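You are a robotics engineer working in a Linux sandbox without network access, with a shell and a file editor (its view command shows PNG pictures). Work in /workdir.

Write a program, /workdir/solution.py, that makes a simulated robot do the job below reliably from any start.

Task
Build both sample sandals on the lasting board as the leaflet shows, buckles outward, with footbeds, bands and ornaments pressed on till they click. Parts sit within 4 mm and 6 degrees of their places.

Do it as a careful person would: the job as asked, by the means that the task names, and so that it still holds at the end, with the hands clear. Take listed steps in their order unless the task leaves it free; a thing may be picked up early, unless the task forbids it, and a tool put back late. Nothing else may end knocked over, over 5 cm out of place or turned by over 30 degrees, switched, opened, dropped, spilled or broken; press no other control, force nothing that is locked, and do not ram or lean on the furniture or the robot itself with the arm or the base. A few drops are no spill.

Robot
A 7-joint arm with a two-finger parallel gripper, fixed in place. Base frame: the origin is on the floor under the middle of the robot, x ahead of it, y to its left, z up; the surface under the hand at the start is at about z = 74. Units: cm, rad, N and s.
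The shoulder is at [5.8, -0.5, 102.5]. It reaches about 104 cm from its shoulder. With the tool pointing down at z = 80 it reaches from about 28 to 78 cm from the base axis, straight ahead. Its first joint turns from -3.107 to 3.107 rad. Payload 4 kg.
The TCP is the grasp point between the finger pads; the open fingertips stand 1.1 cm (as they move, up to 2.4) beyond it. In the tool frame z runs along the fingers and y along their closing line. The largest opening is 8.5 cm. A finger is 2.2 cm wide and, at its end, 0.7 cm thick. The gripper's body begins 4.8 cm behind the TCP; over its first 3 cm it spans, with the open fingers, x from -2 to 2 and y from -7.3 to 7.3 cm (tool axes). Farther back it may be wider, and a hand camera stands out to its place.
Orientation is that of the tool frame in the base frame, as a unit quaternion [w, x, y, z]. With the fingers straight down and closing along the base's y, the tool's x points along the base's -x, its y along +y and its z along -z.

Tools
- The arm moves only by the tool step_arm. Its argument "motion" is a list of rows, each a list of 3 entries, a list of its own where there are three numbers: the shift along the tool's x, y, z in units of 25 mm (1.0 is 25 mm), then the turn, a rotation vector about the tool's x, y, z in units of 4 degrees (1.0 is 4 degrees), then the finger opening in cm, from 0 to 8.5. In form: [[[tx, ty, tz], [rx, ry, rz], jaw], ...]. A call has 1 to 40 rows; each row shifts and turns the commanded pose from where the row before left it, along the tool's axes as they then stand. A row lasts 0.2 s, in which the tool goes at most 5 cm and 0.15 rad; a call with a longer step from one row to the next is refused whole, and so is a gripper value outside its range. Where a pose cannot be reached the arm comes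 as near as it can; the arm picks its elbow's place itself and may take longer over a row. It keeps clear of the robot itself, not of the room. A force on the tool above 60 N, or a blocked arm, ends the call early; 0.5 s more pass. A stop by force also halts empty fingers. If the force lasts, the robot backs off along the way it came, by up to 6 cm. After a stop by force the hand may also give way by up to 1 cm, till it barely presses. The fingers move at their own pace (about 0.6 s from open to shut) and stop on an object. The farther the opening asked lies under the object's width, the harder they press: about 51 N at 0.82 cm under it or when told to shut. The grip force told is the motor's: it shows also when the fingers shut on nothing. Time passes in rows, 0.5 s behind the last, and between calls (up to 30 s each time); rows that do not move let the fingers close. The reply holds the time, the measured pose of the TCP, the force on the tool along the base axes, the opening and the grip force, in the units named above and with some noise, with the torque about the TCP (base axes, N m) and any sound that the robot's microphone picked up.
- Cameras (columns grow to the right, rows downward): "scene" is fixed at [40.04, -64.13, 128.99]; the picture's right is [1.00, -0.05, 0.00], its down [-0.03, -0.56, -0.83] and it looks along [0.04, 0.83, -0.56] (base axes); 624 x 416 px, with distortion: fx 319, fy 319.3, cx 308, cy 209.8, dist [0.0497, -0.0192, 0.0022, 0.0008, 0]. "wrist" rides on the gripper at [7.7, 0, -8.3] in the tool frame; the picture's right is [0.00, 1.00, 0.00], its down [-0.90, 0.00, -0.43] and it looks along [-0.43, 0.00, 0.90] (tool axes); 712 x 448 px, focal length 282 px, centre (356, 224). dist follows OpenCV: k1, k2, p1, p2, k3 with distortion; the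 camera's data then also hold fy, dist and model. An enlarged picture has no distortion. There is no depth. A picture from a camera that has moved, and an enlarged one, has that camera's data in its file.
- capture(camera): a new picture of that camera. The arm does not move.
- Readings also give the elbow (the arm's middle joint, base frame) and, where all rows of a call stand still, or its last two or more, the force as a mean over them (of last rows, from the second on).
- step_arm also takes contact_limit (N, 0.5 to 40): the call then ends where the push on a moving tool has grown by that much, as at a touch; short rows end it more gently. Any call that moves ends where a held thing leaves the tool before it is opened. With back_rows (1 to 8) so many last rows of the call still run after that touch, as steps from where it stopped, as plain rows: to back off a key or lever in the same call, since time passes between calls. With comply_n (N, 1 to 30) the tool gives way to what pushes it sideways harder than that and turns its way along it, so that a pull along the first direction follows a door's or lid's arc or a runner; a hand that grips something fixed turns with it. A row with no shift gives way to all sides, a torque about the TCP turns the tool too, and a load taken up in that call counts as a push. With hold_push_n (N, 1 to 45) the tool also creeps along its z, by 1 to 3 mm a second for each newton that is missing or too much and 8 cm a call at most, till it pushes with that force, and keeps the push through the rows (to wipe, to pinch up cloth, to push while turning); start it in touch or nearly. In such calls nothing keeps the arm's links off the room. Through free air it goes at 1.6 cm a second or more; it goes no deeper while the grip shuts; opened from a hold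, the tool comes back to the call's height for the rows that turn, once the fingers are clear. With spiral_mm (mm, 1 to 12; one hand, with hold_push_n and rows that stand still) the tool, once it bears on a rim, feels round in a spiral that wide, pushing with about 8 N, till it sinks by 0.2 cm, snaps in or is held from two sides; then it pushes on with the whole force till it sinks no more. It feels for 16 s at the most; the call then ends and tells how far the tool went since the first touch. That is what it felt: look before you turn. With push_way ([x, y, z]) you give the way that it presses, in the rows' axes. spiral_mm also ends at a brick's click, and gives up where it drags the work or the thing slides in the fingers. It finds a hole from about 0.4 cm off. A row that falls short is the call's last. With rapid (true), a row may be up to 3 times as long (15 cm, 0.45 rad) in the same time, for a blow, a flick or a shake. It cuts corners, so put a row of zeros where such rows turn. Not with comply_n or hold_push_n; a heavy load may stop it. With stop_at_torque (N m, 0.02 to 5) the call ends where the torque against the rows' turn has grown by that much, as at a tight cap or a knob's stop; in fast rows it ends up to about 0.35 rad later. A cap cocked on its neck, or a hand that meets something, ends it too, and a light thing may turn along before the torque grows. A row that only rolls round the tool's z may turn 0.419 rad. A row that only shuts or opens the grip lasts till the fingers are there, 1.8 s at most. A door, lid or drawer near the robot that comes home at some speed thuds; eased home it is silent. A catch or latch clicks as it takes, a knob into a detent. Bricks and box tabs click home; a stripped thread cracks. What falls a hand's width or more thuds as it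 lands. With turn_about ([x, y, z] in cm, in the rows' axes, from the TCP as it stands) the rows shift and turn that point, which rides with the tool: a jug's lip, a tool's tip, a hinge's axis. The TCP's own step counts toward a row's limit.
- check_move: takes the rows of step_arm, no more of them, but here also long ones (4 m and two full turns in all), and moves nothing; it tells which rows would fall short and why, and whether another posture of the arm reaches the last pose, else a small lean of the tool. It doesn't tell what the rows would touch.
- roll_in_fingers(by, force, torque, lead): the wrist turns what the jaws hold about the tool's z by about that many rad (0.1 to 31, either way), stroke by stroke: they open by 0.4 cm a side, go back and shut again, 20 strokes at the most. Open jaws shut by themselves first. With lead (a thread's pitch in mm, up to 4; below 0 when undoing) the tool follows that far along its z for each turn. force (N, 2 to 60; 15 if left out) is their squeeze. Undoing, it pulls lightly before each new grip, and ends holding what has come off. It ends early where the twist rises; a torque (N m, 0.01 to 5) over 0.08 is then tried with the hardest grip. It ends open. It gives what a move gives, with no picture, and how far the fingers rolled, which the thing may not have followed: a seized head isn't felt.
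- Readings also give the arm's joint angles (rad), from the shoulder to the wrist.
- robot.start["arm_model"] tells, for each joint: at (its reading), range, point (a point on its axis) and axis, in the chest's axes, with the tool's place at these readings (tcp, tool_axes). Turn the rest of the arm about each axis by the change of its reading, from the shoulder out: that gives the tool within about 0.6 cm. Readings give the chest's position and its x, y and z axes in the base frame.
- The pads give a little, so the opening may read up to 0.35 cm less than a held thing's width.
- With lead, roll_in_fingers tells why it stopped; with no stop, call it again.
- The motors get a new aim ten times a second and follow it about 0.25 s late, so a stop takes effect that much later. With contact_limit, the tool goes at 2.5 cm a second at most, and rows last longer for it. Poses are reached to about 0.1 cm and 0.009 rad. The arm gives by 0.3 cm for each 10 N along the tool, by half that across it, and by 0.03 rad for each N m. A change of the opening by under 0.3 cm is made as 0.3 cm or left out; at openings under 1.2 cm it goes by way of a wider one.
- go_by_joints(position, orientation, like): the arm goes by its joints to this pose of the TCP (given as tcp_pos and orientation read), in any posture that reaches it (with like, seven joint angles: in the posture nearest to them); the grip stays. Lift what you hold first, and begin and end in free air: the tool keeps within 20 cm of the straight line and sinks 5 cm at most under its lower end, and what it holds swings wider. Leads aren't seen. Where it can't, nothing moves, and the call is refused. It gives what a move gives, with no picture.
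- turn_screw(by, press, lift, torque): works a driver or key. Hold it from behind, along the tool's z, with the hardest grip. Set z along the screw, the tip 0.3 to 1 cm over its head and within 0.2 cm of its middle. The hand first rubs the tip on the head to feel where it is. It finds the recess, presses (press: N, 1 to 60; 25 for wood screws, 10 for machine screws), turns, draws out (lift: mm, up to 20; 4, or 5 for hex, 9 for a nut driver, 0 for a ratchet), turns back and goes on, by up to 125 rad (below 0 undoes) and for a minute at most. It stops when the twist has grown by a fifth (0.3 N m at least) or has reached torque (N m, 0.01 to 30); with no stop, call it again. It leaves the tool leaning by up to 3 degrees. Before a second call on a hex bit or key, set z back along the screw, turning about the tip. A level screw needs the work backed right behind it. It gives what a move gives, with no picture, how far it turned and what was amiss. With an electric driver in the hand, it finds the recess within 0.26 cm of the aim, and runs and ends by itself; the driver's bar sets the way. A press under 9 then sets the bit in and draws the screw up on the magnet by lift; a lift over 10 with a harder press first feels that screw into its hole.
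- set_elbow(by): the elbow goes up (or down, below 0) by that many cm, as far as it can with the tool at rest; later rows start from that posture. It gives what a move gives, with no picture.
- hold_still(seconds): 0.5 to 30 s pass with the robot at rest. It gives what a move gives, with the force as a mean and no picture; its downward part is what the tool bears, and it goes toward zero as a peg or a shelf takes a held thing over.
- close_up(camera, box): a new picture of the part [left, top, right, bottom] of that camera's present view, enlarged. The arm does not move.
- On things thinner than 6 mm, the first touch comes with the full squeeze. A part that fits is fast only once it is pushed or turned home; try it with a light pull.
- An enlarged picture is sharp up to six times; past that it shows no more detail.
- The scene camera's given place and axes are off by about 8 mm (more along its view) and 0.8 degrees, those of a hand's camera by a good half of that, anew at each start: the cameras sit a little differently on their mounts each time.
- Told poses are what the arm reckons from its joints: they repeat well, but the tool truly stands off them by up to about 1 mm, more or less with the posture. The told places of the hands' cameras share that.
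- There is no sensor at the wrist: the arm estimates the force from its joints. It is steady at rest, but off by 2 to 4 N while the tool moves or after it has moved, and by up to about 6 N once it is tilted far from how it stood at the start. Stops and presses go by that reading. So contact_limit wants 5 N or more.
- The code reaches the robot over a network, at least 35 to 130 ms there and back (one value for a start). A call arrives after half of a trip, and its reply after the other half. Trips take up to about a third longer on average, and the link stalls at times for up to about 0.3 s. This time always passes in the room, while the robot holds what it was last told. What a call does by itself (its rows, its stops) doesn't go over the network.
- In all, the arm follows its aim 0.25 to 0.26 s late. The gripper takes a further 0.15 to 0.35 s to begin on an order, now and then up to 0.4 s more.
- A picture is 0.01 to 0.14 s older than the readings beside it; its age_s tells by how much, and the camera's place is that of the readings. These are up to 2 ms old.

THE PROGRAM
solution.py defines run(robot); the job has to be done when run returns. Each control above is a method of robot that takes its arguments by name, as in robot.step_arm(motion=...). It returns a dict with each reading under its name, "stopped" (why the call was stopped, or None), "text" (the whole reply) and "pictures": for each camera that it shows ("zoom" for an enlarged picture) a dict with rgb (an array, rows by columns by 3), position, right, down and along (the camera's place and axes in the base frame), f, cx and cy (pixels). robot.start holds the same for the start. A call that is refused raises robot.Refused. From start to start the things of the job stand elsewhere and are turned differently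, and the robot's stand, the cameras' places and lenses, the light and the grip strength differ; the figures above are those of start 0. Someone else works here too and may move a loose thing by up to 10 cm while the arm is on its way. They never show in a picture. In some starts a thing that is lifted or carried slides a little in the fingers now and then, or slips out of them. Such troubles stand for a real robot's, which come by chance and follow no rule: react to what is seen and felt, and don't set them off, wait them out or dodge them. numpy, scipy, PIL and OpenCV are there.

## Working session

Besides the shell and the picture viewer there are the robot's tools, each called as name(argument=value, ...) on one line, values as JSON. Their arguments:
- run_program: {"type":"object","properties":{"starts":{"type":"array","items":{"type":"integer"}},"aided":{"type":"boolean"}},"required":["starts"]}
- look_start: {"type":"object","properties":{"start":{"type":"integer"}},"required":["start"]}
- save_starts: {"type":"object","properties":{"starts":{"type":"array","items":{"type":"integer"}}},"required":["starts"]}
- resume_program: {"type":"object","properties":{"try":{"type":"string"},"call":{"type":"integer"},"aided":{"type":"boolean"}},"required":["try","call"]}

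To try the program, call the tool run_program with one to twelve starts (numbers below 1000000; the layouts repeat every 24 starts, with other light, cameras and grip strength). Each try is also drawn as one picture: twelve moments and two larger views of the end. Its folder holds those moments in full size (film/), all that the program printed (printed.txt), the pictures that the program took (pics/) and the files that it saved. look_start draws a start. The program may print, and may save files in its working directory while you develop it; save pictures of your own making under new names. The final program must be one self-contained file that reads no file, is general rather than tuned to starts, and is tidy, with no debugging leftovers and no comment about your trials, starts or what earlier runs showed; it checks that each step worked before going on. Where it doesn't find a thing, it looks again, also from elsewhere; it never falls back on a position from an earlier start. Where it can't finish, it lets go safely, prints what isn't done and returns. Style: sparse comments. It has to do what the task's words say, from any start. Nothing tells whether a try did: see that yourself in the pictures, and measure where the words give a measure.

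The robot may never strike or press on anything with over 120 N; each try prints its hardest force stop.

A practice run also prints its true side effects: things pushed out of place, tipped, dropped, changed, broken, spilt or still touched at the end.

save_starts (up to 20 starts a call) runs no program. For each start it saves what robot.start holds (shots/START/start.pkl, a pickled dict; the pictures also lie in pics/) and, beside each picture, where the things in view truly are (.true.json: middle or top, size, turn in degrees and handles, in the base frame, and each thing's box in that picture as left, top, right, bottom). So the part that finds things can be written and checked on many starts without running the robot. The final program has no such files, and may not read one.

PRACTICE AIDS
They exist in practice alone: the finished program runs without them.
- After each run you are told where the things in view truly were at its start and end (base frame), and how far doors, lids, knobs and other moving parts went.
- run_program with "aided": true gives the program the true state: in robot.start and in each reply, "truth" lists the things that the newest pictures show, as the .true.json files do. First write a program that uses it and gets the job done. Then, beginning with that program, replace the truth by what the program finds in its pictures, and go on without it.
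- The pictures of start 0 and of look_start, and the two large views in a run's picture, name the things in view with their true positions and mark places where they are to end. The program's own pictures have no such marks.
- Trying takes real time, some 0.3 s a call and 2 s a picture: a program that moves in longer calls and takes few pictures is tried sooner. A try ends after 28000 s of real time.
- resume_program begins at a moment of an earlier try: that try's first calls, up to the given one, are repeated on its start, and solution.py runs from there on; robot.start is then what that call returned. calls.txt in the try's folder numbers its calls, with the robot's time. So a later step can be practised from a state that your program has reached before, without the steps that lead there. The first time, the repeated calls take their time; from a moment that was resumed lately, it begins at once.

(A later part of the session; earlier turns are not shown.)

run_program(starts=[576,579,587,590,594,597,580,585,586,598,599,592])

```text
start 576: the program ran to its end; ended at 966 s after 523 calls; force stops 0; side effects: none; picture: runs/068_start576/film.png
truly, at the start (base frame, cm): left outsole middle [63.0, 10.5, 75.1], turned 92.0 degrees; left midsole middle [72.7, 58.9, 74.5], turned 88.0 degrees; right outsole middle [62.1, 45.8, 75.1], turned 93.0 degrees; right midsole middle [70.6, 0.4, 74.5], turned 90.0 degrees; left footbed middle [62.9, -18.4, 74.5], turned -37.0 degrees; toe band middle [47.1, 7.7, 75.0], turned 7.0 degrees; flower ornament middle [46.6, 44.9, 74.5], turned -92.0 degrees; buckle band middle [41.3, 54.1, 75.0], turned -56.0 degrees; instep band middle [36.6, 1.7, 75.1], turned 54.0 degrees; concho ornament middle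 [46.0, 15.3, 74.5], turned 112.0 degrees; right footbed middle [61.8, 74.9, 74.5], turned 46.0 degrees; toe band middle [43.9, 73.1, 75.0], turned 171.0 degrees; flower ornament middle [45.0, 28.5, 74.5], turned 168.0 degrees; buckle band middle [51.4, -0.9, 75.0], turned -91.0 degrees; instep band middle [46.4, 66.1, 75.1], turned 105.0 degrees; concho ornament middle [50.8, 53.7, 74.5], turned -17.0 degrees
truly, at the end (base frame, cm): left outsole middle [62.1, 22.8, 76.7], turned 91.0 degrees; left midsole middle [62.1, 22.8, 76.9], turned 90.0 degrees; right outsole middle [62.2, 33.3, 76.7], turned 90.0 degrees; right midsole middle [62.2, 33.4, 76.9], turned 90.0 degrees; left footbed middle [62.1, 22.8, 78.0], turned 91.0 degrees; toe band middle [55.5, 22.9, 79.8], turned 90.0 degrees; flower ornament middle [55.5, 22.9, 81.8], turned -90.0 degrees; buckle band middle [59.3, 22.6, 80.1], turned 91.0 degrees; instep band middle [63.3, 22.6, 80.8], turned 90.0 degrees; concho ornament middle [63.3, 22.6, 83.8], turned 157.0 degrees; right footbed middle [62.2, 33.3, 78.0], turned 89.0 degrees; toe band middle [55.5, 33.2, 79.8], turned -91.0 degrees; flower ornament middle [55.5, 33.2, 81.8], turned 134.0 degrees; buckle band middle [59.4, 33.5, 80.1], turned 89.0 degrees; instep band middle [63.3, 33.5, 80.8], turned 89.0 degrees; concho ornament middle [63.3, 33.5, 83.8], turned -42.0 degrees
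right buckle band: the arm stopped on its way: the held thing left the tool; the commanded pose is now the measured one
right toe band: the arm stopped on its way: the held thing left the tool; the commanded pose is now the measured one
Both sandals are built.

start 579: the program ran to its end; ended at 1083 s after 583 calls; force stops 0; side effects: none; picture: runs/068_start579/film.png
truly, at the start (base frame, cm): left outsole middle [9.3, -60.5, 75.1], turned 2.0 degrees; left midsole middle [59.2, -60.8, 74.5], turned -16.0 degrees; right outsole middle [44.8, -59.1, 75.1], turned -1.0 degrees; right midsole middle [-0.5, -57.5, 74.5], turned -1.0 degrees; left footbed middle [-12.5, -67.2, 74.5], turned 16.0 degrees; toe band middle [12.3, -44.7, 76.0], turned -24.0 degrees; flower ornament middle [54.5, -32.8, 74.5], turned 2.0 degrees; buckle band middle [56.6, -42.5, 75.0], turned -51.0 degrees; instep band middle [-17.2, -43.4, 75.1], turned -145.0 degrees; concho ornament middle [18.8, -39.7, 74.5], turned 167.0 degrees; right footbed middle [74.3, -56.0, 74.5], turned 179.0 degrees; toe band middle [67.5, -37.4, 75.0], turned -104.0 degrees; flower ornament middle [2.0, -40.5, 74.5], turned 119.0 degrees; buckle band middle [-4.7, -41.4, 75.0], turned 1.0 degrees; instep band middle [76.4, -34.7, 75.1], turned -83.0 degrees; concho ornament middle [48.6, -39.5, 74.5], turned -33.0 degrees
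truly, at the end (base frame, cm): left outsole middle [22.8, -57.0, 76.7], turned 0.0 degrees; left midsole middle [22.8, -57.1, 76.9], turned 0.0 degrees; right outsole middle [33.4, -57.1, 76.7], turned 0.0 degrees; right midsole middle [33.3, -57.1, 76.9], turned 0.0 degrees; left footbed middle [22.8, -57.0, 78.0], turned 0.0 degrees; toe band middle [23.0, -50.4, 79.8], turned 0.0 degrees; flower ornament middle [23.0, -50.4, 81.8], turned 0.0 degrees; buckle band middle [22.6, -54.2, 80.1], turned 0.0 degrees; instep band middle [22.6, -58.2, 80.8], turned 0.0 degrees; concho ornament middle [22.6, -58.2, 83.8], turned 167.0 degrees; right footbed middle [33.4, -57.1, 78.0], turned 0.0 degrees; toe band middle [33.1, -50.5, 79.8], turned 0.0 degrees; flower ornament middle [33.1, -50.5, 81.8], turned 0.0 degrees; buckle band middle [33.5, -54.3, 80.1], turned 0.0 degrees; instep band middle [33.5, -58.3, 80.8], turned 0.0 degrees; concho ornament middle [33.5, -58.3, 83.8], turned -73.0 degrees
left midsole: the arm stopped in row 5: the held thing left the tool; the commanded pose is now the measured one
left flower: the arm stopped on its way: the held thing left the tool; the commanded pose is now the measured one
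left flower: the fingers missed it
Both sandals are built.

start 587: the program ran to its end; ended at 1300 s after 660 calls; force stops 0; side effects: none; picture: runs/068_start587/film.png
truly, at the start (base frame, cm): left outsole middle [70.3, -0.2, 75.1], turned 92.0 degrees; left midsole middle [66.8, 46.8, 74.5], turned 93.0 degrees; right outsole middle [73.3, 36.9, 75.1], turned 91.0 degrees; right midsole middle [70.3, -10.3, 74.5], turned 89.0 degrees; left footbed middle [70.8, -27.3, 74.5], turned 143.0 degrees; toe band middle [44.3, -9.0, 75.0], turned 75.0 degrees; flower ornament middle [50.1, 29.0, 74.5], turned 92.0 degrees; buckle band middle [53.8, 56.9, 75.0], turned -175.0 degrees; instep band middle [53.6, -25.4, 75.1], turned -152.0 degrees; concho ornament middle [51.2, 9.8, 74.5], turned 172.0 degrees; right footbed middle [71.8, 59.8, 74.5], turned -107.0 degrees; toe band middle [50.5, 35.1, 76.0], turned 105.0 degrees; flower ornament middle [55.0, 3.7, 74.5], turned -33.0 degrees; buckle band middle [52.9, -13.1, 75.0], turned 70.0 degrees; instep band middle [39.5, 52.0, 75.1], turned 175.0 degrees; concho ornament middle [45.7, 47.0, 74.5], turned 21.0 degrees
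truly, at the end (base frame, cm): left outsole middle [67.1, 12.9, 76.7], turned 90.0 degrees; left midsole middle [67.2, 12.8, 76.9], turned 90.0 degrees; right outsole middle [67.1, 23.3, 76.7], turned 89.0 degrees; right midsole middle [67.1, 23.4, 76.9], turned 89.0 degrees; left footbed middle [67.1, 12.9, 78.0], turned 90.0 degrees; toe band middle [60.5, 13.1, 79.8], turned 90.0 degrees; flower ornament middle [60.5, 13.1, 81.8], turned 90.0 degrees; buckle band middle [64.4, 12.7, 80.1], turned 90.0 degrees; instep band middle [68.3, 12.7, 80.8], turned 90.0 degrees; concho ornament middle [68.3, 12.7, 83.8], turned -144.0 degrees; right footbed middle [67.1, 23.3, 78.0], turned 89.0 degrees; toe band middle [60.5, 23.2, 79.8], turned 89.0 degrees; flower ornament middle [60.5, 23.2, 81.8], turned -91.0 degrees; buckle band middle [64.4, 23.5, 80.1], turned 89.0 degrees; instep band middle [68.3, 23.4, 80.8], turned 89.0 degrees; concho ornament middle [68.3, 23.4, 83.8], turned -24.0 degrees
right footbed: it cannot be put on as it is held
right footbed: it cannot be put on as it is held
right footbed: it cannot be put on as it is held
right footbed: it cannot be put on as it is held
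right footbed: it cannot be put on as it is held
right footbed: it cannot be put on as it is held
left toe band: the arm stopped in row 5: the held thing left the tool; the commanded pose is now the measured one
Both sandals are built.

start 590: the program ran to its end; ended at 1022 s after 543 calls; force stops 0; side effects: none; picture: runs/068_start590/film.png
truly, at the start (base frame, cm): left outsole middle [68.0, -4.4, 75.1], turned 93.0 degrees; left midsole middle [70.4, 41.8, 74.5], turned 92.0 degrees; right outsole middle [72.5, 31.4, 75.1], turned 88.0 degrees; right midsole middle [71.0, -17.2, 74.5], turned 91.0 degrees; left footbed middle [78.9, -34.2, 74.5], turned -125.0 degrees; toe band middle [46.3, -11.4, 75.0], turned -11.0 degrees; flower ornament middle [54.7, 39.0, 74.5], turned 175.0 degrees; buckle band middle [54.6, 29.8, 75.0], turned 98.0 degrees; instep band middle [61.9, -32.2, 75.1], turned -87.0 degrees; concho ornament middle [49.7, 1.3, 74.5], turned 14.0 degrees; right footbed middle [72.6, 58.0, 74.5], turned -134.0 degrees; toe band middle [55.0, 51.3, 75.0], turned -166.0 degrees; flower ornament middle [51.0, 12.1, 74.5], turned 108.0 degrees; buckle band middle [54.8, -16.0, 75.0], turned -10.0 degrees; instep band middle [42.6, 49.1, 75.1], turned -90.0 degrees; concho ornament middle [49.8, 20.0, 74.5], turned 84.0 degrees
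truly, at the end (base frame, cm): left outsole middle [67.2, 7.7, 76.7], turned 90.0 degrees; left midsole middle [67.1, 7.7, 76.9], turned 90.0 degrees; right outsole middle [67.2, 18.3, 76.7], turned 90.0 degrees; right midsole middle [67.2, 18.3, 76.9], turned 90.0 degrees; left footbed middle [67.2, 7.7, 78.0], turned 90.0 degrees; toe band middle [60.5, 7.9, 79.8], turned 90.0 degrees; flower ornament middle [60.5, 7.9, 81.8], turned 135.0 degrees; buckle band middle [64.4, 7.6, 80.1], turned 90.0 degrees; instep band middle [68.3, 7.5, 80.8], turned 90.0 degrees; concho ornament middle [68.3, 7.5, 83.8], turned -17.0 degrees; right footbed middle [67.2, 18.3, 78.0], turned 90.0 degrees; toe band middle [60.5, 18.0, 79.8], turned 90.0 degrees; flower ornament middle [60.5, 18.0, 81.8], turned 90.0 degrees; buckle band middle [64.4, 18.4, 80.1], turned 90.0 degrees; instep band middle [68.3, 18.4, 80.8], turned 90.0 degrees; concho ornament middle [68.3, 18.4, 83.8], turned 113.0 degrees
right footbed: it cannot be put on as it is held
right footbed: it cannot be put on as it is held
Both sandals are built.

start 594: the program ran to its end; ended at 1036 s after 1529 calls; force stops 0; side effects: none; picture: runs/068_start594/film.png
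truly, at the start (base frame, cm): left outsole middle [73.9, 10.7, 75.1], turned 95.0 degrees; left midsole middle [72.8, 55.7, 74.5], turned 91.0 degrees; right outsole middle [73.6, 46.5, 75.1], turned 90.0 degrees; right midsole middle [72.8, 0.4, 74.5], turned 87.0 degrees; left footbed middle [71.5, -21.6, 74.5], turned -45.0 degrees; toe band middle [55.5, 16.6, 76.0], turned 90.0 degrees; flower ornament middle [54.8, 29.2, 74.5], turned 0.0 degrees; buckle band middle [41.6, 60.1, 75.0], turned -43.0 degrees; instep band middle [48.8, 1.8, 75.1], turned 68.0 degrees; concho ornament middle [57.4, -14.7, 74.5], turned -124.0 degrees; right footbed middle [64.3, 69.7, 74.5], turned -72.0 degrees; toe band middle [56.8, 56.4, 75.0], turned 117.0 degrees; flower ornament middle [55.0, 25.0, 74.5], turned 92.0 degrees; buckle band middle [69.9, -7.8, 75.0], turned -172.0 degrees; instep band middle [56.8, 47.8, 75.1], turned -3.0 degrees; concho ornament middle [55.6, 42.4, 74.5], turned -176.0 degrees
truly, at the end (base frame, cm): left outsole middle [72.2, 22.7, 76.7], turned 90.0 degrees; left midsole middle [72.1, 22.7, 76.9], turned 90.0 degrees; right outsole middle [72.2, 33.3, 76.7], turned 90.0 degrees; right midsole middle [72.2, 33.4, 76.9], turned 90.0 degrees; left footbed middle [72.2, 22.7, 78.0], turned 90.0 degrees; toe band middle [65.5, 23.0, 79.8], turned 90.0 degrees; flower ornament middle [65.5, 23.0, 81.8], turned -90.0 degrees; buckle band middle [69.4, 22.6, 80.1], turned 90.0 degrees; instep band middle [73.3, 22.6, 80.8], turned 90.0 degrees; concho ornament middle [73.3, 22.6, 83.8], turned -20.0 degrees; right footbed middle [72.2, 33.3, 78.0], turned 90.0 degrees; toe band middle [65.5, 33.1, 79.8], turned 90.0 degrees; flower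 ornament middle [65.5, 33.1, 81.8], turned 90.0 degrees; buckle band middle [69.4, 33.5, 80.1], turned 90.0 degrees; instep band middle [73.3, 33.5, 80.8], turned 90.0 degrees; concho ornament middle [73.3, 33.5, 83.8], turned -98.0 degrees
Both sandals are built.

start 597: the program ran to its end; ended at 1060 s after 558 calls; force stops 0; side effects: none; picture: runs/068_start597/film.png
truly, at the start (base frame, cm): left outsole middle [73.8, -0.4, 75.1], turned 93.0 degrees; left midsole middle [71.8, 50.1, 74.5], turned 90.0 degrees; right outsole middle [73.0, 35.5, 75.1], turned 88.0 degrees; right midsole middle [72.1, -10.4, 74.5], turned 90.0 degrees; left footbed middle [80.5, -27.3, 74.5], turned -107.0 degrees; toe band middle [57.9, 1.8, 75.0], turned -70.0 degrees; flower ornament middle [55.3, 22.6, 74.5], turned 79.0 degrees; buckle band middle [48.4, 57.9, 75.0], turned 124.0 degrees; instep band middle [58.6, -25.4, 75.1], turned 119.0 degrees; concho ornament middle [55.4, 8.9, 74.5], turned 77.0 degrees; right footbed middle [73.2, 61.8, 74.5], turned -96.0 degrees; toe band middle [57.2, 37.4, 75.0], turned 69.0 degrees; flower ornament middle [55.7, 15.7, 74.5], turned 118.0 degrees; buckle band middle [52.9, -8.1, 75.0], turned -156.0 degrees; instep band middle [47.9, 48.8, 75.1], turned -50.0 degrees; concho ornament middle [55.5, 30.1, 74.5], turned 86.0 degrees
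truly, at the end (base frame, cm): left outsole middle [72.2, 12.7, 76.9], turned 90.0 degrees; left midsole middle [72.1, 12.7, 77.1], turned 90.0 degrees; right outsole middle [72.1, 23.2, 76.7], turned 90.0 degrees; right midsole middle [72.1, 23.1, 76.9], turned 90.0 degrees; left footbed middle [72.2, 12.7, 78.2], turned 90.0 degrees; toe band middle [65.5, 13.0, 79.9], turned 90.0 degrees; flower ornament middle [65.5, 13.0, 81.9], turned 45.0 degrees; buckle band middle [69.4, 12.6, 80.2], turned 90.0 degrees; instep band middle [73.3, 12.6, 81.0], turned 90.0 degrees; concho ornament middle [73.3, 12.6, 84.0], turned 112.0 degrees; right footbed middle [72.1, 23.2, 78.0], turned 90.0 degrees; toe band middle [65.5, 22.9, 79.8], turned 90.0 degrees; flower ornament middle [65.5, 22.9, 81.8], turned 90.0 degrees; buckle band middle [69.4, 23.3, 80.1], turned 90.0 degrees; instep band middle [73.3, 23.3, 80.8], turned 90.0 degrees; concho ornament middle [73.3, 23.3, 83.8], turned 46.0 degrees
left outsole: it is not where it was
Both sandals are built.

start 580: the program ran to its end; ended at 992 s after 512 calls; force stops 0; side effects: none; picture: runs/068_start580/film.png
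truly, at the start (base frame, cm): left outsole middle [67.7, 4.6, 75.1], turned 87.0 degrees; left midsole middle [70.2, 52.0, 74.5], turned 93.0 degrees; right outsole middle [69.4, 40.7, 75.1], turned 87.0 degrees; right midsole middle [70.3, -5.4, 74.5], turned 89.0 degrees; left footbed middle [68.4, -22.5, 74.5], turned 5.0 degrees; toe band middle [51.5, 7.9, 75.0], turned -32.0 degrees; flower ornament middle [50.3, 24.9, 74.5], turned -167.0 degrees; buckle band middle [37.2, 54.5, 75.0], turned -176.0 degrees; instep band middle [53.1, -11.7, 75.1], turned -24.0 degrees; concho ornament middle [54.5, 36.7, 74.5], turned -125.0 degrees; right footbed middle [74.4, 64.4, 74.5], turned 86.0 degrees; toe band middle [49.2, 52.9, 75.0], turned 139.0 degrees; flower ornament middle [51.8, 0.6, 74.5], turned 177.0 degrees; buckle band middle [57.1, -22.9, 75.0], turned 28.0 degrees; instep band middle [44.7, 62.7, 75.1], turned 64.0 degrees; concho ornament middle [49.5, 41.4, 74.5], turned 108.0 degrees
truly, at the end (base frame, cm): left outsole middle [67.0, 17.7, 76.7], turned 89.0 degrees; left midsole middle [67.1, 17.7, 76.9], turned 89.0 degrees; right outsole middle [67.1, 28.1, 76.7], turned 90.0 degrees; right midsole middle [67.1, 28.1, 76.9], turned 90.0 degrees; left footbed middle [67.0, 17.7, 78.0], turned 89.0 degrees; toe band middle [60.4, 18.0, 79.8], turned 90.0 degrees; flower ornament middle [60.4, 18.0, 81.8], turned 180.0 degrees; buckle band middle [64.3, 17.6, 80.1], turned 89.0 degrees; instep band middle [68.2, 17.6, 80.8], turned 90.0 degrees; concho ornament middle [68.2, 17.6, 83.8], turned -125.0 degrees; right footbed middle [67.1, 28.1, 78.0], turned 90.0 degrees; toe band middle [60.5, 27.9, 79.8], turned 90.0 degrees; flower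 ornament middle [60.5, 27.9, 81.8], turned 135.0 degrees; buckle band middle [64.3, 28.3, 80.1], turned 91.0 degrees; instep band middle [68.3, 28.3, 80.8], turned 90.0 degrees; concho ornament middle [68.3, 28.3, 83.8], turned 77.0 degrees
Both sandals are built.

start 585: the program ran to its end; ended at 910 s after 495 calls; force stops 0; side effects: none; picture: runs/068_start585/film.png
truly, at the start (base frame, cm): left outsole middle [72.1, -5.2, 75.1], turned 92.0 degrees; left midsole middle [63.7, 41.6, 74.5], turned 94.0 degrees; right outsole middle [73.1, 30.9, 75.1], turned 93.0 degrees; right midsole middle [69.1, -15.8, 74.5], turned 86.0 degrees; left footbed middle [61.1, -39.5, 74.5], turned -97.0 degrees; toe band middle [53.8, -4.4, 75.0], turned -67.0 degrees; flower ornament middle [56.1, 28.9, 74.5], turned 77.0 degrees; buckle band middle [40.6, 46.9, 75.0], turned -95.0 degrees; instep band middle [73.5, -25.9, 75.1], turned -12.0 degrees; concho ornament middle [51.2, 2.4, 74.5], turned -94.0 degrees; right footbed middle [73.8, 60.8, 74.5], turned 30.0 degrees; toe band middle [48.3, 49.3, 75.0], turned -88.0 degrees; flower ornament middle [50.2, 18.9, 74.5], turned 112.0 degrees; buckle band middle [50.9, -13.8, 75.0], turned -174.0 degrees; instep band middle [50.4, 57.3, 75.1], turned 1.0 degrees; concho ornament middle [51.1, 33.3, 74.5], turned -172.0 degrees
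truly, at the end (base frame, cm): left outsole middle [67.1, 7.8, 76.7], turned 90.0 degrees; left midsole middle [67.1, 7.8, 76.9], turned 90.0 degrees; right outsole middle [67.2, 18.3, 76.7], turned 90.0 degrees; right midsole middle [67.2, 18.3, 76.9], turned 89.0 degrees; left footbed middle [67.1, 7.8, 78.0], turned 90.0 degrees; toe band middle [60.5, 8.0, 79.8], turned 90.0 degrees; flower ornament middle [60.5, 8.0, 81.8], turned 45.0 degrees; buckle band middle [64.4, 7.7, 80.1], turned 90.0 degrees; instep band middle [68.3, 7.7, 80.8], turned 90.0 degrees; concho ornament middle [68.3, 7.7, 83.8], turned -59.0 degrees; right footbed middle [67.2, 18.3, 78.0], turned 90.0 degrees; toe band middle [60.5, 18.0, 79.8], turned 90.0 degrees; flower ornament middle [60.5, 18.0, 81.8], turned 90.0 degrees; buckle band middle [64.4, 18.4, 80.1], turned 90.0 degrees; instep band middle [68.3, 18.4, 80.8], turned 90.0 degrees; concho ornament middle [68.3, 18.4, 83.8], turned 142.0 degrees
right footbed: the fingers came down on something
Both sandals are built.

start 586: the program ran to its end; ended at 1136 s after 591 calls; force stops 0; side effects: none; picture: runs/068_start586/film.png
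truly, at the start (base frame, cm): left outsole middle [67.5, -0.9, 75.1], turned 91.0 degrees; left midsole middle [70.9, 48.9, 74.5], turned 110.0 degrees; right outsole middle [70.0, 34.8, 75.1], turned 87.0 degrees; right midsole middle [70.4, -14.2, 74.5], turned 89.0 degrees; left footbed middle [77.6, -29.7, 74.5], turned 79.0 degrees; toe band middle [51.4, -4.9, 75.0], turned -15.0 degrees; flower ornament middle [51.0, 13.3, 74.5], turned 99.0 degrees; buckle band middle [44.9, 50.2, 75.0], turned -167.0 degrees; instep band middle [55.8, -24.4, 75.1], turned -101.0 degrees; concho ornament middle [50.6, -13.5, 74.5], turned -180.0 degrees; right footbed middle [58.0, 67.6, 74.5], turned -59.0 degrees; toe band middle [54.2, 36.4, 75.0], turned -79.0 degrees; flower ornament middle [50.3, 1.5, 74.5], turned 73.0 degrees; buckle band middle [42.4, -7.2, 75.0], turned -152.0 degrees; instep band middle [52.9, 46.2, 75.1], turned -172.0 degrees; concho ornament middle [50.2, 25.2, 74.5], turned 89.0 degrees
truly, at the end (base frame, cm): left outsole middle [67.1, 12.7, 76.7], turned 90.0 degrees; left midsole middle [67.0, 12.7, 76.9], turned 90.0 degrees; right outsole middle [67.2, 23.3, 76.7], turned 90.0 degrees; right midsole middle [67.1, 23.4, 76.9], turned 90.0 degrees; left footbed middle [67.1, 12.7, 78.0], turned 90.0 degrees; toe band middle [60.5, 12.9, 79.8], turned -90.0 degrees; flower ornament middle [60.5, 12.9, 81.8], turned 89.0 degrees; buckle band middle [64.3, 12.6, 80.1], turned 90.0 degrees; instep band middle [68.3, 12.6, 80.8], turned 90.0 degrees; concho ornament middle [68.3, 12.6, 83.8], turned -166.0 degrees; right footbed middle [67.2, 23.3, 78.0], turned 90.0 degrees; toe band middle [60.5, 23.1, 79.8], turned -90.0 degrees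; flower ornament middle [60.5, 23.1, 81.8], turned 45.0 degrees; buckle band middle [64.4, 23.5, 80.1], turned 90.0 degrees; instep band middle [68.3, 23.5, 80.8], turned 90.0 degrees; concho ornament middle [68.3, 23.5, 83.8], turned 123.0 degrees
left outsole: it is not where it was
right toe band: the arm stopped on its way: the held thing left the tool; the commanded pose is now the measured one
Both sandals are built.

start 598: the program ran to its end; ended at 1046 s after 547 calls; force stops 0; side effects: none; picture: runs/068_start598/film.png
truly, at the start (base frame, cm): left outsole middle [71.0, 14.6, 75.1], turned 94.0 degrees; left midsole middle [74.6, 60.9, 74.5], turned 83.0 degrees; right outsole middle [68.5, 49.9, 75.1], turned 87.0 degrees; right midsole middle [66.9, 4.3, 74.5], turned 87.0 degrees; left footbed middle [73.2, -13.2, 74.5], turned 24.0 degrees; toe band middle [48.9, 6.8, 75.0], turned -119.0 degrees; flower ornament middle [51.3, 15.6, 74.5], turned -14.0 degrees; buckle band middle [51.5, 65.1, 75.0], turned -74.0 degrees; instep band middle [53.9, -15.1, 75.1], turned 146.0 degrees; concho ornament middle [51.4, 22.1, 74.5], turned 92.0 degrees; right footbed middle [61.6, 74.8, 74.5], turned 92.0 degrees; toe band middle [34.5, 66.8, 75.0], turned 39.0 degrees; flower ornament middle [50.3, 26.6, 74.5], turned 70.0 degrees; buckle band middle [53.7, -6.5, 75.0], turned 12.0 degrees; instep band middle [52.2, 48.8, 75.1], turned 105.0 degrees; concho ornament middle [50.4, 57.3, 74.5], turned 17.0 degrees
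truly, at the end (base frame, cm): left outsole middle [67.1, 27.7, 76.7], turned 91.0 degrees; left midsole middle [67.1, 27.8, 76.9], turned 91.0 degrees; right outsole middle [67.2, 38.2, 76.7], turned 90.0 degrees; right midsole middle [67.1, 38.2, 76.9], turned 90.0 degrees; left footbed middle [67.1, 27.7, 78.0], turned 91.0 degrees; toe band middle [60.5, 27.8, 79.8], turned 91.0 degrees; flower ornament middle [60.5, 27.8, 81.8], turned -44.0 degrees; buckle band middle [64.4, 27.5, 80.1], turned 91.0 degrees; instep band middle [68.3, 27.6, 80.8], turned 91.0 degrees; concho ornament middle [68.3, 27.6, 83.8], turned 137.0 degrees; right footbed middle [67.2, 38.2, 78.0], turned 90.0 degrees; toe band middle [60.5, 38.0, 79.8], turned 90.0 degrees; flower ornament middle [60.5, 38.0, 81.8], turned 45.0 degrees; buckle band middle [64.4, 38.3, 80.1], turned 90.0 degrees; instep band middle [68.3, 38.4, 80.8], turned 90.0 degrees; concho ornament middle [68.3, 38.4, 83.8], turned 7.0 degrees
left footbed: the arm stopped in row 5: the held thing left the tool; the commanded pose is now the measured one
left instep band: the arm stopped on its way: the held thing left the tool; the commanded pose is now the measured one
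right instep band: the arm stopped in row 5: the held thing left the tool; the commanded pose is now the measured one
Both sandals are built.

start 599: the program ran to its end; ended at 916 s after 489 calls; force stops 0; side effects: none; picture: runs/068_start599/film.png
truly, at the start (base frame, cm): left outsole middle [63.0, 0.5, 75.1], turned 92.0 degrees; left midsole middle [69.1, 45.9, 74.5], turned 98.0 degrees; right outsole middle [64.2, 34.5, 75.1], turned 88.0 degrees; right midsole middle [64.6, -9.2, 74.5], turned 91.0 degrees; left footbed middle [57.0, -27.9, 74.5], turned -10.0 degrees; toe band middle [45.7, -8.4, 75.0], turned 136.0 degrees; flower ornament middle [46.0, -0.3, 74.5], turned 44.0 degrees; buckle band middle [27.1, 47.0, 75.0], turned -5.0 degrees; instep band middle [47.1, -17.9, 75.1], turned -9.0 degrees; concho ornament middle [45.3, 5.9, 74.5], turned 113.0 degrees; right footbed middle [62.1, 64.3, 74.5], turned 14.0 degrees; toe band middle [38.9, 45.1, 75.0], turned -180.0 degrees; flower ornament middle [45.5, 17.0, 74.5], turned 113.0 degrees; buckle band middle [29.2, -8.2, 75.0], turned -136.0 degrees; instep band middle [46.8, 42.8, 75.1], turned 175.0 degrees; concho ornament middle [45.5, 29.7, 74.5], turned 81.0 degrees
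truly, at the end (base frame, cm): left outsole middle [62.2, 12.7, 76.7], turned 90.0 degrees; left midsole middle [62.2, 12.7, 76.9], turned 90.0 degrees; right outsole middle [62.1, 23.3, 76.7], turned 90.0 degrees; right midsole middle [62.2, 23.3, 76.9], turned 90.0 degrees; left footbed middle [62.2, 12.7, 78.0], turned 90.0 degrees; toe band middle [55.5, 12.9, 79.8], turned 90.0 degrees; flower ornament middle [55.5, 12.9, 81.8], turned 46.0 degrees; buckle band middle [59.4, 12.6, 80.1], turned 91.0 degrees; instep band middle [63.4, 12.6, 80.8], turned 91.0 degrees; concho ornament middle [63.4, 12.6, 83.8], turned 118.0 degrees; right footbed middle [62.1, 23.3, 78.0], turned 90.0 degrees; toe band middle [55.5, 23.2, 79.8], turned -90.0 degrees; flower ornament middle [55.5, 23.2, 81.8], turned 90.0 degrees; buckle band middle [59.4, 23.5, 80.1], turned 90.0 degrees; instep band middle [63.3, 23.5, 80.8], turned 90.0 degrees; concho ornament middle [63.3, 23.5, 83.8], turned 95.0 degrees
Both sandals are built.

start 592: the program ran to its end; ended at 1013 s after 530 calls; force stops 0; side effects: none; picture: runs/068_start592/film.png
truly, at the start (base frame, cm): left outsole middle [65.0, 10.6, 75.1], turned 97.0 degrees; left midsole middle [65.1, 61.4, 74.5], turned 92.0 degrees; right outsole middle [69.5, 45.9, 75.1], turned -87.0 degrees; right midsole middle [63.8, -0.7, 74.5], turned 85.0 degrees; left footbed middle [65.9, -19.1, 74.5], turned 180.0 degrees; toe band middle [37.4, 3.2, 75.0], turned 165.0 degrees; flower ornament middle [48.5, 51.8, 74.5], turned -35.0 degrees; buckle band middle [41.3, 61.5, 75.0], turned 39.0 degrees; instep band middle [54.2, -14.5, 75.1], turned 99.0 degrees; concho ornament middle [50.0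, 8.5, 74.5], turned -176.0 degrees; right footbed middle [52.4, 73.9, 74.5], turned 81.0 degrees; toe band middle [50.6, 42.8, 75.0], turned 158.0 degrees; flower ornament middle [47.1, 2.3, 74.5], turned 38.0 degrees; buckle band middle [46.2, -7.5, 75.0], turned -104.0 degrees; instep band middle [28.3, 65.6, 75.1], turned -167.0 degrees; concho ornament middle [55.2, 47.4, 74.5], turned -21.0 degrees
truly, at the end (base frame, cm): left outsole middle [62.2, 22.7, 76.7], turned 90.0 degrees; left midsole middle [62.2, 22.7, 76.9], turned 90.0 degrees; right outsole middle [62.1, 33.2, 76.7], turned 90.0 degrees; right midsole middle [62.1, 33.2, 76.9], turned 90.0 degrees; left footbed middle [62.2, 22.7, 78.0], turned 90.0 degrees; toe band middle [55.5, 23.0, 79.8], turned 90.0 degrees; flower ornament middle [55.5, 23.0, 81.8], turned -45.0 degrees; buckle band middle [59.4, 22.6, 80.1], turned 90.0 degrees; instep band middle [63.3, 22.6, 80.8], turned -90.0 degrees; concho ornament middle [63.3, 22.6, 83.8], turned -133.0 degrees; right footbed middle [62.1, 33.2, 78.0], turned 89.0 degrees; toe band middle [55.5, 33.0, 79.8], turned 89.0 degrees; flower ornament middle [55.5, 33.0, 81.8], turned -1.0 degrees; buckle band middle [59.4, 33.4, 80.1], turned 90.0 degrees; instep band middle [63.3, 33.3, 80.8], turned 89.0 degrees; concho ornament middle [63.3, 33.3, 83.8], turned -32.0 degrees
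Both sandals are built.
```

```bash
cd /workdir; ls; wc -l src/*.py; cat runs/068_start587/log.txt | head -150
```

```text
build.sh
dev.py
dev_fit.py
dev_img.py
dev_kin.py
drift.py
final.sh
lg.sh
lib0.py
mont.py
pics
resume.py
runs
seq.py
shots
sl.sh
solution.py
src
start0
stats.py
sub.py
tmp
    73 src/a_head.py
   117 src/b_shapes.py
   174 src/c_view.py
   241 src/d_parts.py
   135 src/e_arm.py
   168 src/f_room.py
   101 src/g_eyes.py
   235 src/h_find.py
   125 src/hh_fallen.py
   354 src/i_bench.py
   205 src/j_plan.py
   457 src/k_work.py
    18 src/z_run.py
  2403 total
[1]     step_arm 2  [46.7, -15.7, 109.97] F [-0.6, -1.9, -2.5] gap 8.53 0.1  joints allow a turn about the tool's z of: [0.524, -5.934]
[1]     swing [0.06, 0.32, 0.62, 1.35, -0.18, 1.53, -2.6] -> [-0.27, 0.21, -0.0, 1.09, 0.09, 1.5, -0.24] [52.7, -15.8, 122.9]
[3] view 0
[3]     swing [-0.25, 0.21, 0.03, 1.09, 0.07, 1.5, -0.24] -> [0.37, 0.41, 0.0, 1.1, 0.06, 1.47, -0.37] [56.2, 17.4, 112.5]
[5] view 1
[5] leaflet (46.05,18.05,74.00 y90.0 t0.0) 0.95
[5]     swing [0.35, 0.41, -0.04, 1.1, 0.08, 1.47, -0.38] -> [0.03, 0.57, 0.0, 0.92, 0.35, 1.65, -1.57] [60.2, -9.0, 111.1]
[7] view 2
[7]     swing [0.02, 0.58, 0.0, 0.91, 0.35, 1.66, -1.57] -> [0.8, 0.61, 0.0, 0.93, 0.01, 1.07, -0.02] [55.7, 50.9, 110.8]
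[9] view 3
[9]     swing [0.78, 0.62, -0.04, 0.93, 0.04, 1.07, -0.03] -> [0.29, 0.78, 0.0, 1.01, 0.05, 1.19, -0.31] [69.0, 17.4, 95.4]
[11] view 4
[11]     swing [0.29, 0.78, 0.0, 1.0, 0.05, 1.19, -0.3] -> [0.11, 0.82, 0.0, 0.97, -0.18, 1.33, 1.51] [67.2, 11.8, 93.5]
[13] view 5
[13]     swing [0.1, 0.83, 0.01, 0.97, -0.18, 1.34, 1.51] -> [0.43, 1.03, 0.0, 0.55, 0.16, 1.64, -2.0] [67.3, 22.9, 93.5]
[15] view 6
[15]     swing [0.43, 1.03, 0.01, 0.55, 0.15, 1.64, -1.99] -> [0.11, 0.81, 0.0, 0.91, -0.18, 1.41, 1.49] [67.2, 11.9, 96.5]
[17] view 7
[17] leaflet (45.64,18.26,74.00 y89.6 t0.0) 0.71
[17]     swing [0.1, 0.81, -0.0, 0.9, -0.17, 1.42, 1.49] -> [-0.82, 0.42, -0.0, 1.28, -0.12, 1.57, 2.4] [38.7, -30.0, 106.5]
[19] view 8
[19]     swing [-0.82, 0.42, 0.02, 1.28, -0.13, 1.57, 2.41] -> [-0.68, 0.74, -0.0, 1.16, -0.16, 1.31, 2.04] [52.5, -31.5, 92.5]
[21] view 9
[21] identify left instep band (54.97,-28.08,75.10 y27.9 t90.0) 0.99
[21] identify None None 0
[21]     swing [-0.69, 0.75, 0.0, 1.16, -0.17, 1.31, 2.05] -> [-0.47, 0.61, -0.0, 1.42, -0.17, 1.2, 2.11] [52.7, -18.3, 92.5]
[23] view 10
[23] identify right buckle band (50.78,-12.35,75.00 y69.7 t90.0) 0.95
[23]     swing [-0.48, 0.61, -0.01, 1.42, -0.16, 1.19, 2.1] -> [-0.48, 0.48, -0.0, 1.65, -0.14, 1.13, 2.38] [45.4, -16.2, 92.5]
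[25] view 11
[25] identify left toe band (42.35,-8.53,75.00 y-105.3 t90.0) 0.94
[25]     swing [-0.5, 0.48, -0.02, 1.65, -0.13, 1.13, 2.38] -> [-0.13, 0.61, -0.0, 1.42, -0.17, 1.18, 2.03] [56.4, -1.5, 92.5]
[27] view 12
[27] identify right flower (55.01,3.64,74.00 y101.4 t0.0) 1.0
[27]     swing [-0.14, 0.61, -0.02, 1.42, -0.16, 1.18, 2.03] -> [0.01, 0.58, 0.0, 1.48, -0.16, 1.17, 2.16] [54.0, 5.1, 92.5]
[29] view 13
[29] identify left concho (51.12,9.67,74.00 y90.6 t0.0) 0.98
[29]     swing [0.02, 0.58, 0.02, 1.48, -0.18, 1.18, 2.17] -> [0.39, 0.69, 0.0, 1.26, -0.17, 1.26, 2.03] [54.1, 25.0, 92.5]
[31] view 14
[31] identify left flower (49.99,29.06,74.00 y92.1 t0.0) 1.0
[31]     swing [0.36, 0.7, -0.06, 1.26, -0.13, 1.25, 1.99] -> [0.44, 0.82, 0.0, 1.02, -0.18, 1.32, 1.7] [58.5, 30.6, 92.5]
[33] view 15
[33]     swing [0.44, 0.82, -0.0, 1.02, -0.17, 1.32, 1.7] -> [0.45, 0.93, 0.0, 0.8, -0.17, 1.39, 1.41] [63.0, 33.2, 92.5]
[35] view 16
[35]     swing [0.44, 0.93, -0.01, 0.79, -0.17, 1.39, 1.41] -> [0.47, 0.69, 0.0, 1.27, -0.19, 1.2, 1.69] [53.0, 30.2, 92.5]
[37] view 17
[37] identify right toe band (50.50,35.01,74.00 y104.9 t0.0) 0.92
[37]     swing [0.48, 0.68, 0.01, 1.28, -0.19, 1.19, 1.7] -> [0.32, 0.7, 0.0, 1.45, -0.56, 1.17, 2.04] [48.9, 30.2, 90.9]
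[39] view 18
[39]     swing [0.29, 0.7, -0.04, 1.45, -0.54, 1.16, 2.02] -> [0.53, 0.79, 0.0, 1.26, -0.58, 1.16, 1.81] [48.1, 42.9, 90.9]
[41] view 19
[41] identify right concho (45.69,46.98,74.00 y89.8 t0.0) 0.89
[41]     swing [0.51, 0.79, -0.04, 1.25, -0.54, 1.15, 1.79] -> [0.63, 0.77, 0.0, 1.3, -0.59, 1.09, 1.75] [44.3, 46.7, 90.9]
[43] view 20
[43] identify right instep band (39.28,48.89,75.10 y-5.8 t90.0) 0.98
[43] identify None None 0
[43]     swing [0.59, 0.77, -0.06, 1.3, -0.55, 1.08, 1.72] -> [0.62, 0.97, 0.0, 0.87, -0.54, 1.16, 1.4] [55.1, 52.6, 90.9]
[45] view 21
[45] identify left buckle band (54.01,54.56,75.00 y4.9 t90.0) 0.97
[45] CHECKPOINT survey
[45] advance left outsole (70.16,-0.30,74.00 y91.6 t0.0) direct 0.96 here 0.48 final 0.48
[45] pick [ 2.6  -0.18  2.19] width 5.59 lean 0.0
[46]     step_arm 3  [55.15, 52.54, 90.9] F [-0.3, -0.2, -0.6] gap 7.06 0.2  mean force: [-0.47, -0.32, -0.72] joints allow a turn about the tool's z of: [4.538, -2.094]
[46]     swing [0.62, 0.97, 0.02, 0.87, -0.55, 1.17, 1.41] -> [-0.01, 1.06, -0.0, 0.81, 0.0, 1.27, 0.07] [72.8, -0.4, 82.7]
[48] view 22
[48] sight (70.16,-0.30,74.00 y91.6 t0.0) (70.22,-0.25,74.00 y91.7 t0.0) 0.89
[49]     step_arm 1  [72.86, -0.41, 81.75] F [-0.2, -0.6, -1.1] gap 7.06 0.1  joints allow a turn about the tool's z of: [3.491, -3.316]
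[50]     step_arm 14 {'contact_limit': 6} [72.82, -0.37, 76.24] F [0.5, -0.9, -0.7] gap 6.98 0.1  joints allow a turn about the tool's z of: [3.491, -3.316]
[51]     step_arm 3  [72.86, -0.37, 76.36] F [-0.7, -1.1, 1.0] gap 4.93 13.3  mean force: [-0.39, -0.99, 0.48] joints allow a turn about the tool's z of: [3.491, -3.316]
[52]     step_arm 5  [72.84, -0.37, 82.77] F [-1.2, -0.2, -4.2] gap 4.93 12.6  joints allow a turn about the tool's z of: [3.491, -3.316]
[52] hover [ 0.2 -7.5 -8. ]
[52]     swing [-0.0, 1.06, 0.01, 0.81, -0.01, 1.27, 0.07] -> [0.07, 1.02, 0.0, 0.73, -0.0, 1.39, 0.07] [72.7, 4.9, 87.8]
[53]     swing [0.07, 1.02, -0.0, 0.74, 0.0, 1.38, 0.07] -> [0.3, 1.03, 0.0, 0.77, 0.0, 1.34, -0.28] [69.7, 20.0, 86.1]
[55] view 23
[55] in hand 3 [0.25 0.01 -0.41 | 0.1 -3.2 0.5] 0.93
[55] hover [ 0.5 -7.5 -3.3]
[55]     swing [0.31, 1.03, 0.02, 0.76, -0.02, 1.35, -0.27] -> [0.31, 1.03, 0.0, 0.95, 0.02, 1.11, -0.29] [69.4, 20.0, 80.9]
[57] view 24
[57] in hand 0 [-0.01 0.00 0.00 | 0.0 0.1 0.0] 0.93
[57] base (67.00,17.92,74.00 y89.6 t0.0) [-0.00 -0.02 0.01 | -0.0 0.0 -0.0] 0.92
[58]     step_arm 4  [69.36, 12.55, 80.89] F [0.7, 0.0, -2.2] gap 4.93 13.0  joints allow a turn about the tool's z of: [3.316, -3.665]
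[59]     step_arm 7 {'contact_limit': 6} [69.43, 12.5, 78.46] F [0.1, -0.1, 0.1] gap 4.93 13.0  joints allow a turn about the tool's z of: [3.316, -3.665]
[60]     step_arm 2  [69.43, 12.5, 78.43] F [0.1, 0.0, 0.2] gap 4.93 12.7  mean force: [0.14, 0.02, 0.14] joints allow a turn about the tool's z of: [3.316, -3.665]
[61]     step_arm 7 {'contact_limit': 6} [69.43, 12.47, 78.11] F [-0.3, -0.7, 0.7] gap 4.9 16.5 stopped in row 6: the force on the tool changed by as much as was asked; the commanded pose now lies on the row's line, as far along as the tool got joints allow a turn about the tool's z of: [3.316, -3.665] stopped in row 6: the force on the tool changed by as much as was asked; the commanded pose now lies on the row's line, as far along as the tool got
[62]     step_arm 5 {'contact_limit': 6} [69.42, 12.48, 78.11] F [-1.1, -0.7, 1.0] gap 4.9 15.9 stopped in row 5: the force on the tool changed by as much as was asked; the commanded pose now lies on the row's line, as far along as the tool got joints allow a turn about the tool's z of: [3.316, -3.665] stopped in row 5: the force on the tool changed by as much as was asked; the commanded pose now lies on the row's line, as far along as the tool got
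[62] touched [ 0.04 -0.02  0.46]
[63]     step_arm 3  [69.42, 12.48, 78.11] F [-0.6, -0.7, 0.8] gap 7.06 0.0  mean force: [-0.74, -0.72, 0.68] joints allow a turn about the tool's z of: [3.316, -3.665]
[64]     step_arm 4  [69.37, 12.52, 84.66] F [-0.7, -0.6, -1.9] gap 7.06 0.2  joints allow a turn about the tool's z of: [3.316, -3.665]
[65] view 25
[65] inspect [-0.01 -0.05 -0.07 | -0.1 0.1 0.2] 0.89
[65] miss 0.09 0.08 False
[65] CHECKPOINT left outsole
[65] advance right outsole (73.39,36.82,74.00 y91.0 t0.0) direct 1.63 here 0.75 final 0.48
[65] pick [2.52 0.2  2.45] width 5.59 lean 21.0
[66]     step_arm 3  [69.36, 12.51, 84.6] F [-0.5, -0.9, -1.9] gap 7.06 0.0  mean force: [-0.66, -0.97, -1.79] joints allow a turn about the tool's z of: [3.316, -3.665]
[66]     swing [0.21, 0.94, 0.02, 1.02, -0.0, 1.13, -0.16] -> [0.56, 1.18, 0.0, 0.61, 0.23, 1.06, -0.66] [75.9, 37.1, 82.9]
[68] view 26
[68] sight (73.39,36.82,74.00 y91.0 t0.0) (73.27,36.79,74.00 y91.1 t0.0) 0.93
[69]     step_arm 1  [75.8, 37.09, 81.99] F [1.2, -1.1, -0.2] gap 7.06 0.1  joints allow a turn about the tool's z of: [2.618, -3.84]
[70]     step_arm 14 {'contact_limit': 6} [75.81, 37.07, 76.37] F [0.9, -0.4, -1.0] gap 7.06 0.0  joints allow a turn about the tool's z of: [2.618, -4.014]
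[71]     step_arm 3  [75.81, 37.04, 76.49] F [0.6, -0.4, 0.4] gap 4.93 13.2  mean force: [1.06, -0.11, -0.42] joints allow a turn about the tool's z of: [2.618, -4.014]
[72]     step_arm 5  [75.8, 37.06, 82.93] F [0.5, -0.5, -2.1] gap 4.93 12.7  joints allow a turn about the tool's z of: [2.618, -3.84]
[72] hover [ 3.1  7.5 -7.4]
[72]     swing [0.57, 1.17, 0.04, 0.62, 0.19, 1.04, -0.65] -> [0.57, 0.99, 0.0, 0.86, 0.24, 0.99, -0.69] [72.3, 35.0, 87.9]
[73]     swing [0.56, 0.99, 0.0, 0.86, 0.24, 0.99, -0.68] -> [0.3, 0.76, 0.0, 1.42, 0.21, 0.63, -0.49] [69.5, 15.8, 86.2]
[75] view 27
[75] in hand 0 [0.05 -0.01 -0.06 | -0.1 0.2 0.1] 0.92
[75] hover [ 1.4  7.5 -3. ]
[75]     swing [0.3, 0.76, 0.0, 1.41, 0.2, 0.63, -0.48] -> [0.3, 0.83, 0.0, 1.45, 0.24, 0.53, -0.53] [69.5, 15.8, 81.4]
[77] view 28
[77] in hand 0 [-0.00 0.00 -0.04 | -0.1 -0.0 -0.1] 0.94
[77] base (67.00,17.90,74.01 y89.6 t0.0) [-0.02 0.02 0.01 | 0.1 -0.0 -0.0] 0.97
[78]     step_arm 4  [69.63, 23.27, 81.31] F [1.2, -1.6, -2.5] gap 4.93 13.4  joints allow a turn about the tool's z of: [3.316, -4.189]
[79]     step_arm 7 {'contact_limit': 6} [69.55, 23.31, 78.93] F [-0.5, -1.1, -1.6] gap 4.93 13.0  joints allow a turn about the tool's z of: [3.316, -4.189]
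[80]     step_arm 2  [69.56, 23.31, 78.88] F [-0.2, -1.1, -1.5] gap 4.93 12.9  mean force: [-0.32, -1.04, -1.57] joints allow a turn about the tool's z of: [3.316, -4.189]
[81]     step_arm 7 {'contact_limit': 6} [69.59, 23.37, 78.34] F [-1.8, -0.7, -0.6] gap 4.9 16.1 stopped in row 7: the force on the tool changed by as much as was asked; the commanded pose now lies on the row's line, as far along as the tool got joints allow a turn about the tool's z of: [3.316, -4.189] stopped in row 7: the force on the tool changed by as much as was asked; the commanded pose now lies on the row's line, as far along as the tool got
[81] touched [0.02 0.08 0.24]
[82]     step_arm 3  [69.59, 23.37, 78.33] F [-1.5, -0.9, -0.9] gap 6.98 0.1  mean force: [-1.49, -1.01, -0.86] joints allow a turn about the tool's z of: [3.316, -4.189]
[83]     step_arm 4  [69.57, 23.31, 84.9] F [0.5, 0.0, -2.9] gap 6.98 0.0  joints allow a turn about the tool's z of: [3.316, -4.189]
[84] view 29
[84] inspect [0.04 -0.05 0.07 | -0.0 -0.1 0.0] 0.56
[84] inspect [0.03 0.13 -0.02 | 0.0 0.0 0.2] 0.9
[84] miss 0.16 0.02 False
[84] CHECKPOINT right outsole
[84] advance left midsole (66.73,46.72,74.00 y93.2 t0.0) direct 0.93 here 0.4 final 0.13
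[84] pick [ 2.52 -0.2   2.45] width 5.59 lean 21.0
[85]     step_arm 3  [69.58, 23.33, 84.85] F [0.5, -0.4, -2.7] gap 6.98 0.1  mean force: [0.7, -0.48, -2.72] joints allow a turn about the tool's z of: [3.316, -4.189]
[85]     swing [0.44, 0.83, 0.03, 1.31, 0.21, 0.68, -0.61] -> [0.72, 1.17, 0.0, 0.63, 0.24, 1.06, -0.72] [69.3, 46.7, 82.9]
[87] view 30
[87] sight (66.73,46.72,74.00 y93.2 t0.0) (66.74,46.73,74.00 y93.3 t0.0) 1.0
[88]     step_arm 1  [69.26, 46.7, 81.93] F [0.1, -2.0, -0.4] gap 6.98 0.0  joints allow a turn about the tool's z of: [2.618, -4.014]
[89]     step_arm 14 {'contact_limit': 6} [69.3, 46.66, 76.39] F [0.6, -1.5, 0.6] gap 6.98 0.1  joints allow a turn about the tool's z of: [2.618, -4.014]
[90]     step_arm 3  [69.29, 46.65, 76.41] F [1.1, -1.0, 0.3] gap 5.65 42.8  mean force: [0.64, -1.53, 0.89] joints allow a turn about the tool's z of: [2.618, -4.014]
[91]     step_arm 5  [69.31, 46.69, 82.88] F [0.4, -0.9, -3.2] gap 5.65 42.5  joints allow a turn about the tool's z of: [2.618, -4.014]
[91] hover [ 3.1 -7.5 -7.4]
[91]     swing [0.72, 1.18, 0.02, 0.62, 0.22, 1.06, -0.7] -> [0.72, 0.99, 0.0, 0.85, 0.25, 1.01, -0.73] [66.2, 44.2, 87.9]
[92]     swing [0.72, 0.99, 0.02, 0.86, 0.23, 1.01, -0.72] -> [0.36, 0.78, 0.0, 1.36, 0.18, 0.67, -0.45] [69.5, 20.0, 86.7]
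[94] view 31
[94] in hand 0 [0.05 0.05 -0.02 | -0.2 0.2 0.3] 1.0
[94] hover [ 1.9 -7.5 -4.1]
[94]     swing [0.35, 0.78, -0.02, 1.35, 0.21, 0.68, -0.47] -> [0.36, 0.83, 0.0, 1.39, 0.2, 0.6, -0.47] [69.5, 20.0, 83.2]
[96] view 32
[96] in hand 0 [-0.00 0.00 0.01 | 0.0 -0.1 -0.0] 0.97
[96] base (66.99,17.92,74.02 y89.6 t0.0) [0.01 -0.04 -0.01 | -0.0 0.0 0.1] 0.88
[97]     step_arm 4  [69.42, 12.52, 83.26] F [0.8, 0.3, -1.8] gap 5.65 42.8  joints allow a turn about the tool's z of: [3.665, -4.014]
[98]     step_arm 7 {'contact_limit': 6} [69.38, 12.46, 80.76] F [0.6, -0.4, -0.5] gap 5.65 42.7  joints allow a turn about the tool's z of: [3.665, -4.014]
[99]     step_arm 2  [69.38, 12.46, 80.73] F [0.5, -0.5, -0.8] gap 5.65 43.0  mean force: [0.63, -0.53, -0.74] joints allow a turn about the tool's z of: [3.665, -4.014]
[100]     step_arm 15 {'contact_limit': 6} [69.47, 12.45, 78.76] F [-1.2, -1.7, 2.9] gap 5.65 42.4  joints allow a turn about the tool's z of: [3.665, -4.014]
[100] touched [ 0.02 -0.01  0.04]
[101]     step_arm 3  [69.43, 12.43, 78.54] F [-0.6, -0.1, -1.6] gap 7.06 0.0  mean force: [-0.79, -0.73, 0.03] joints allow a turn about the tool's z of: [3.665, -4.014]
```

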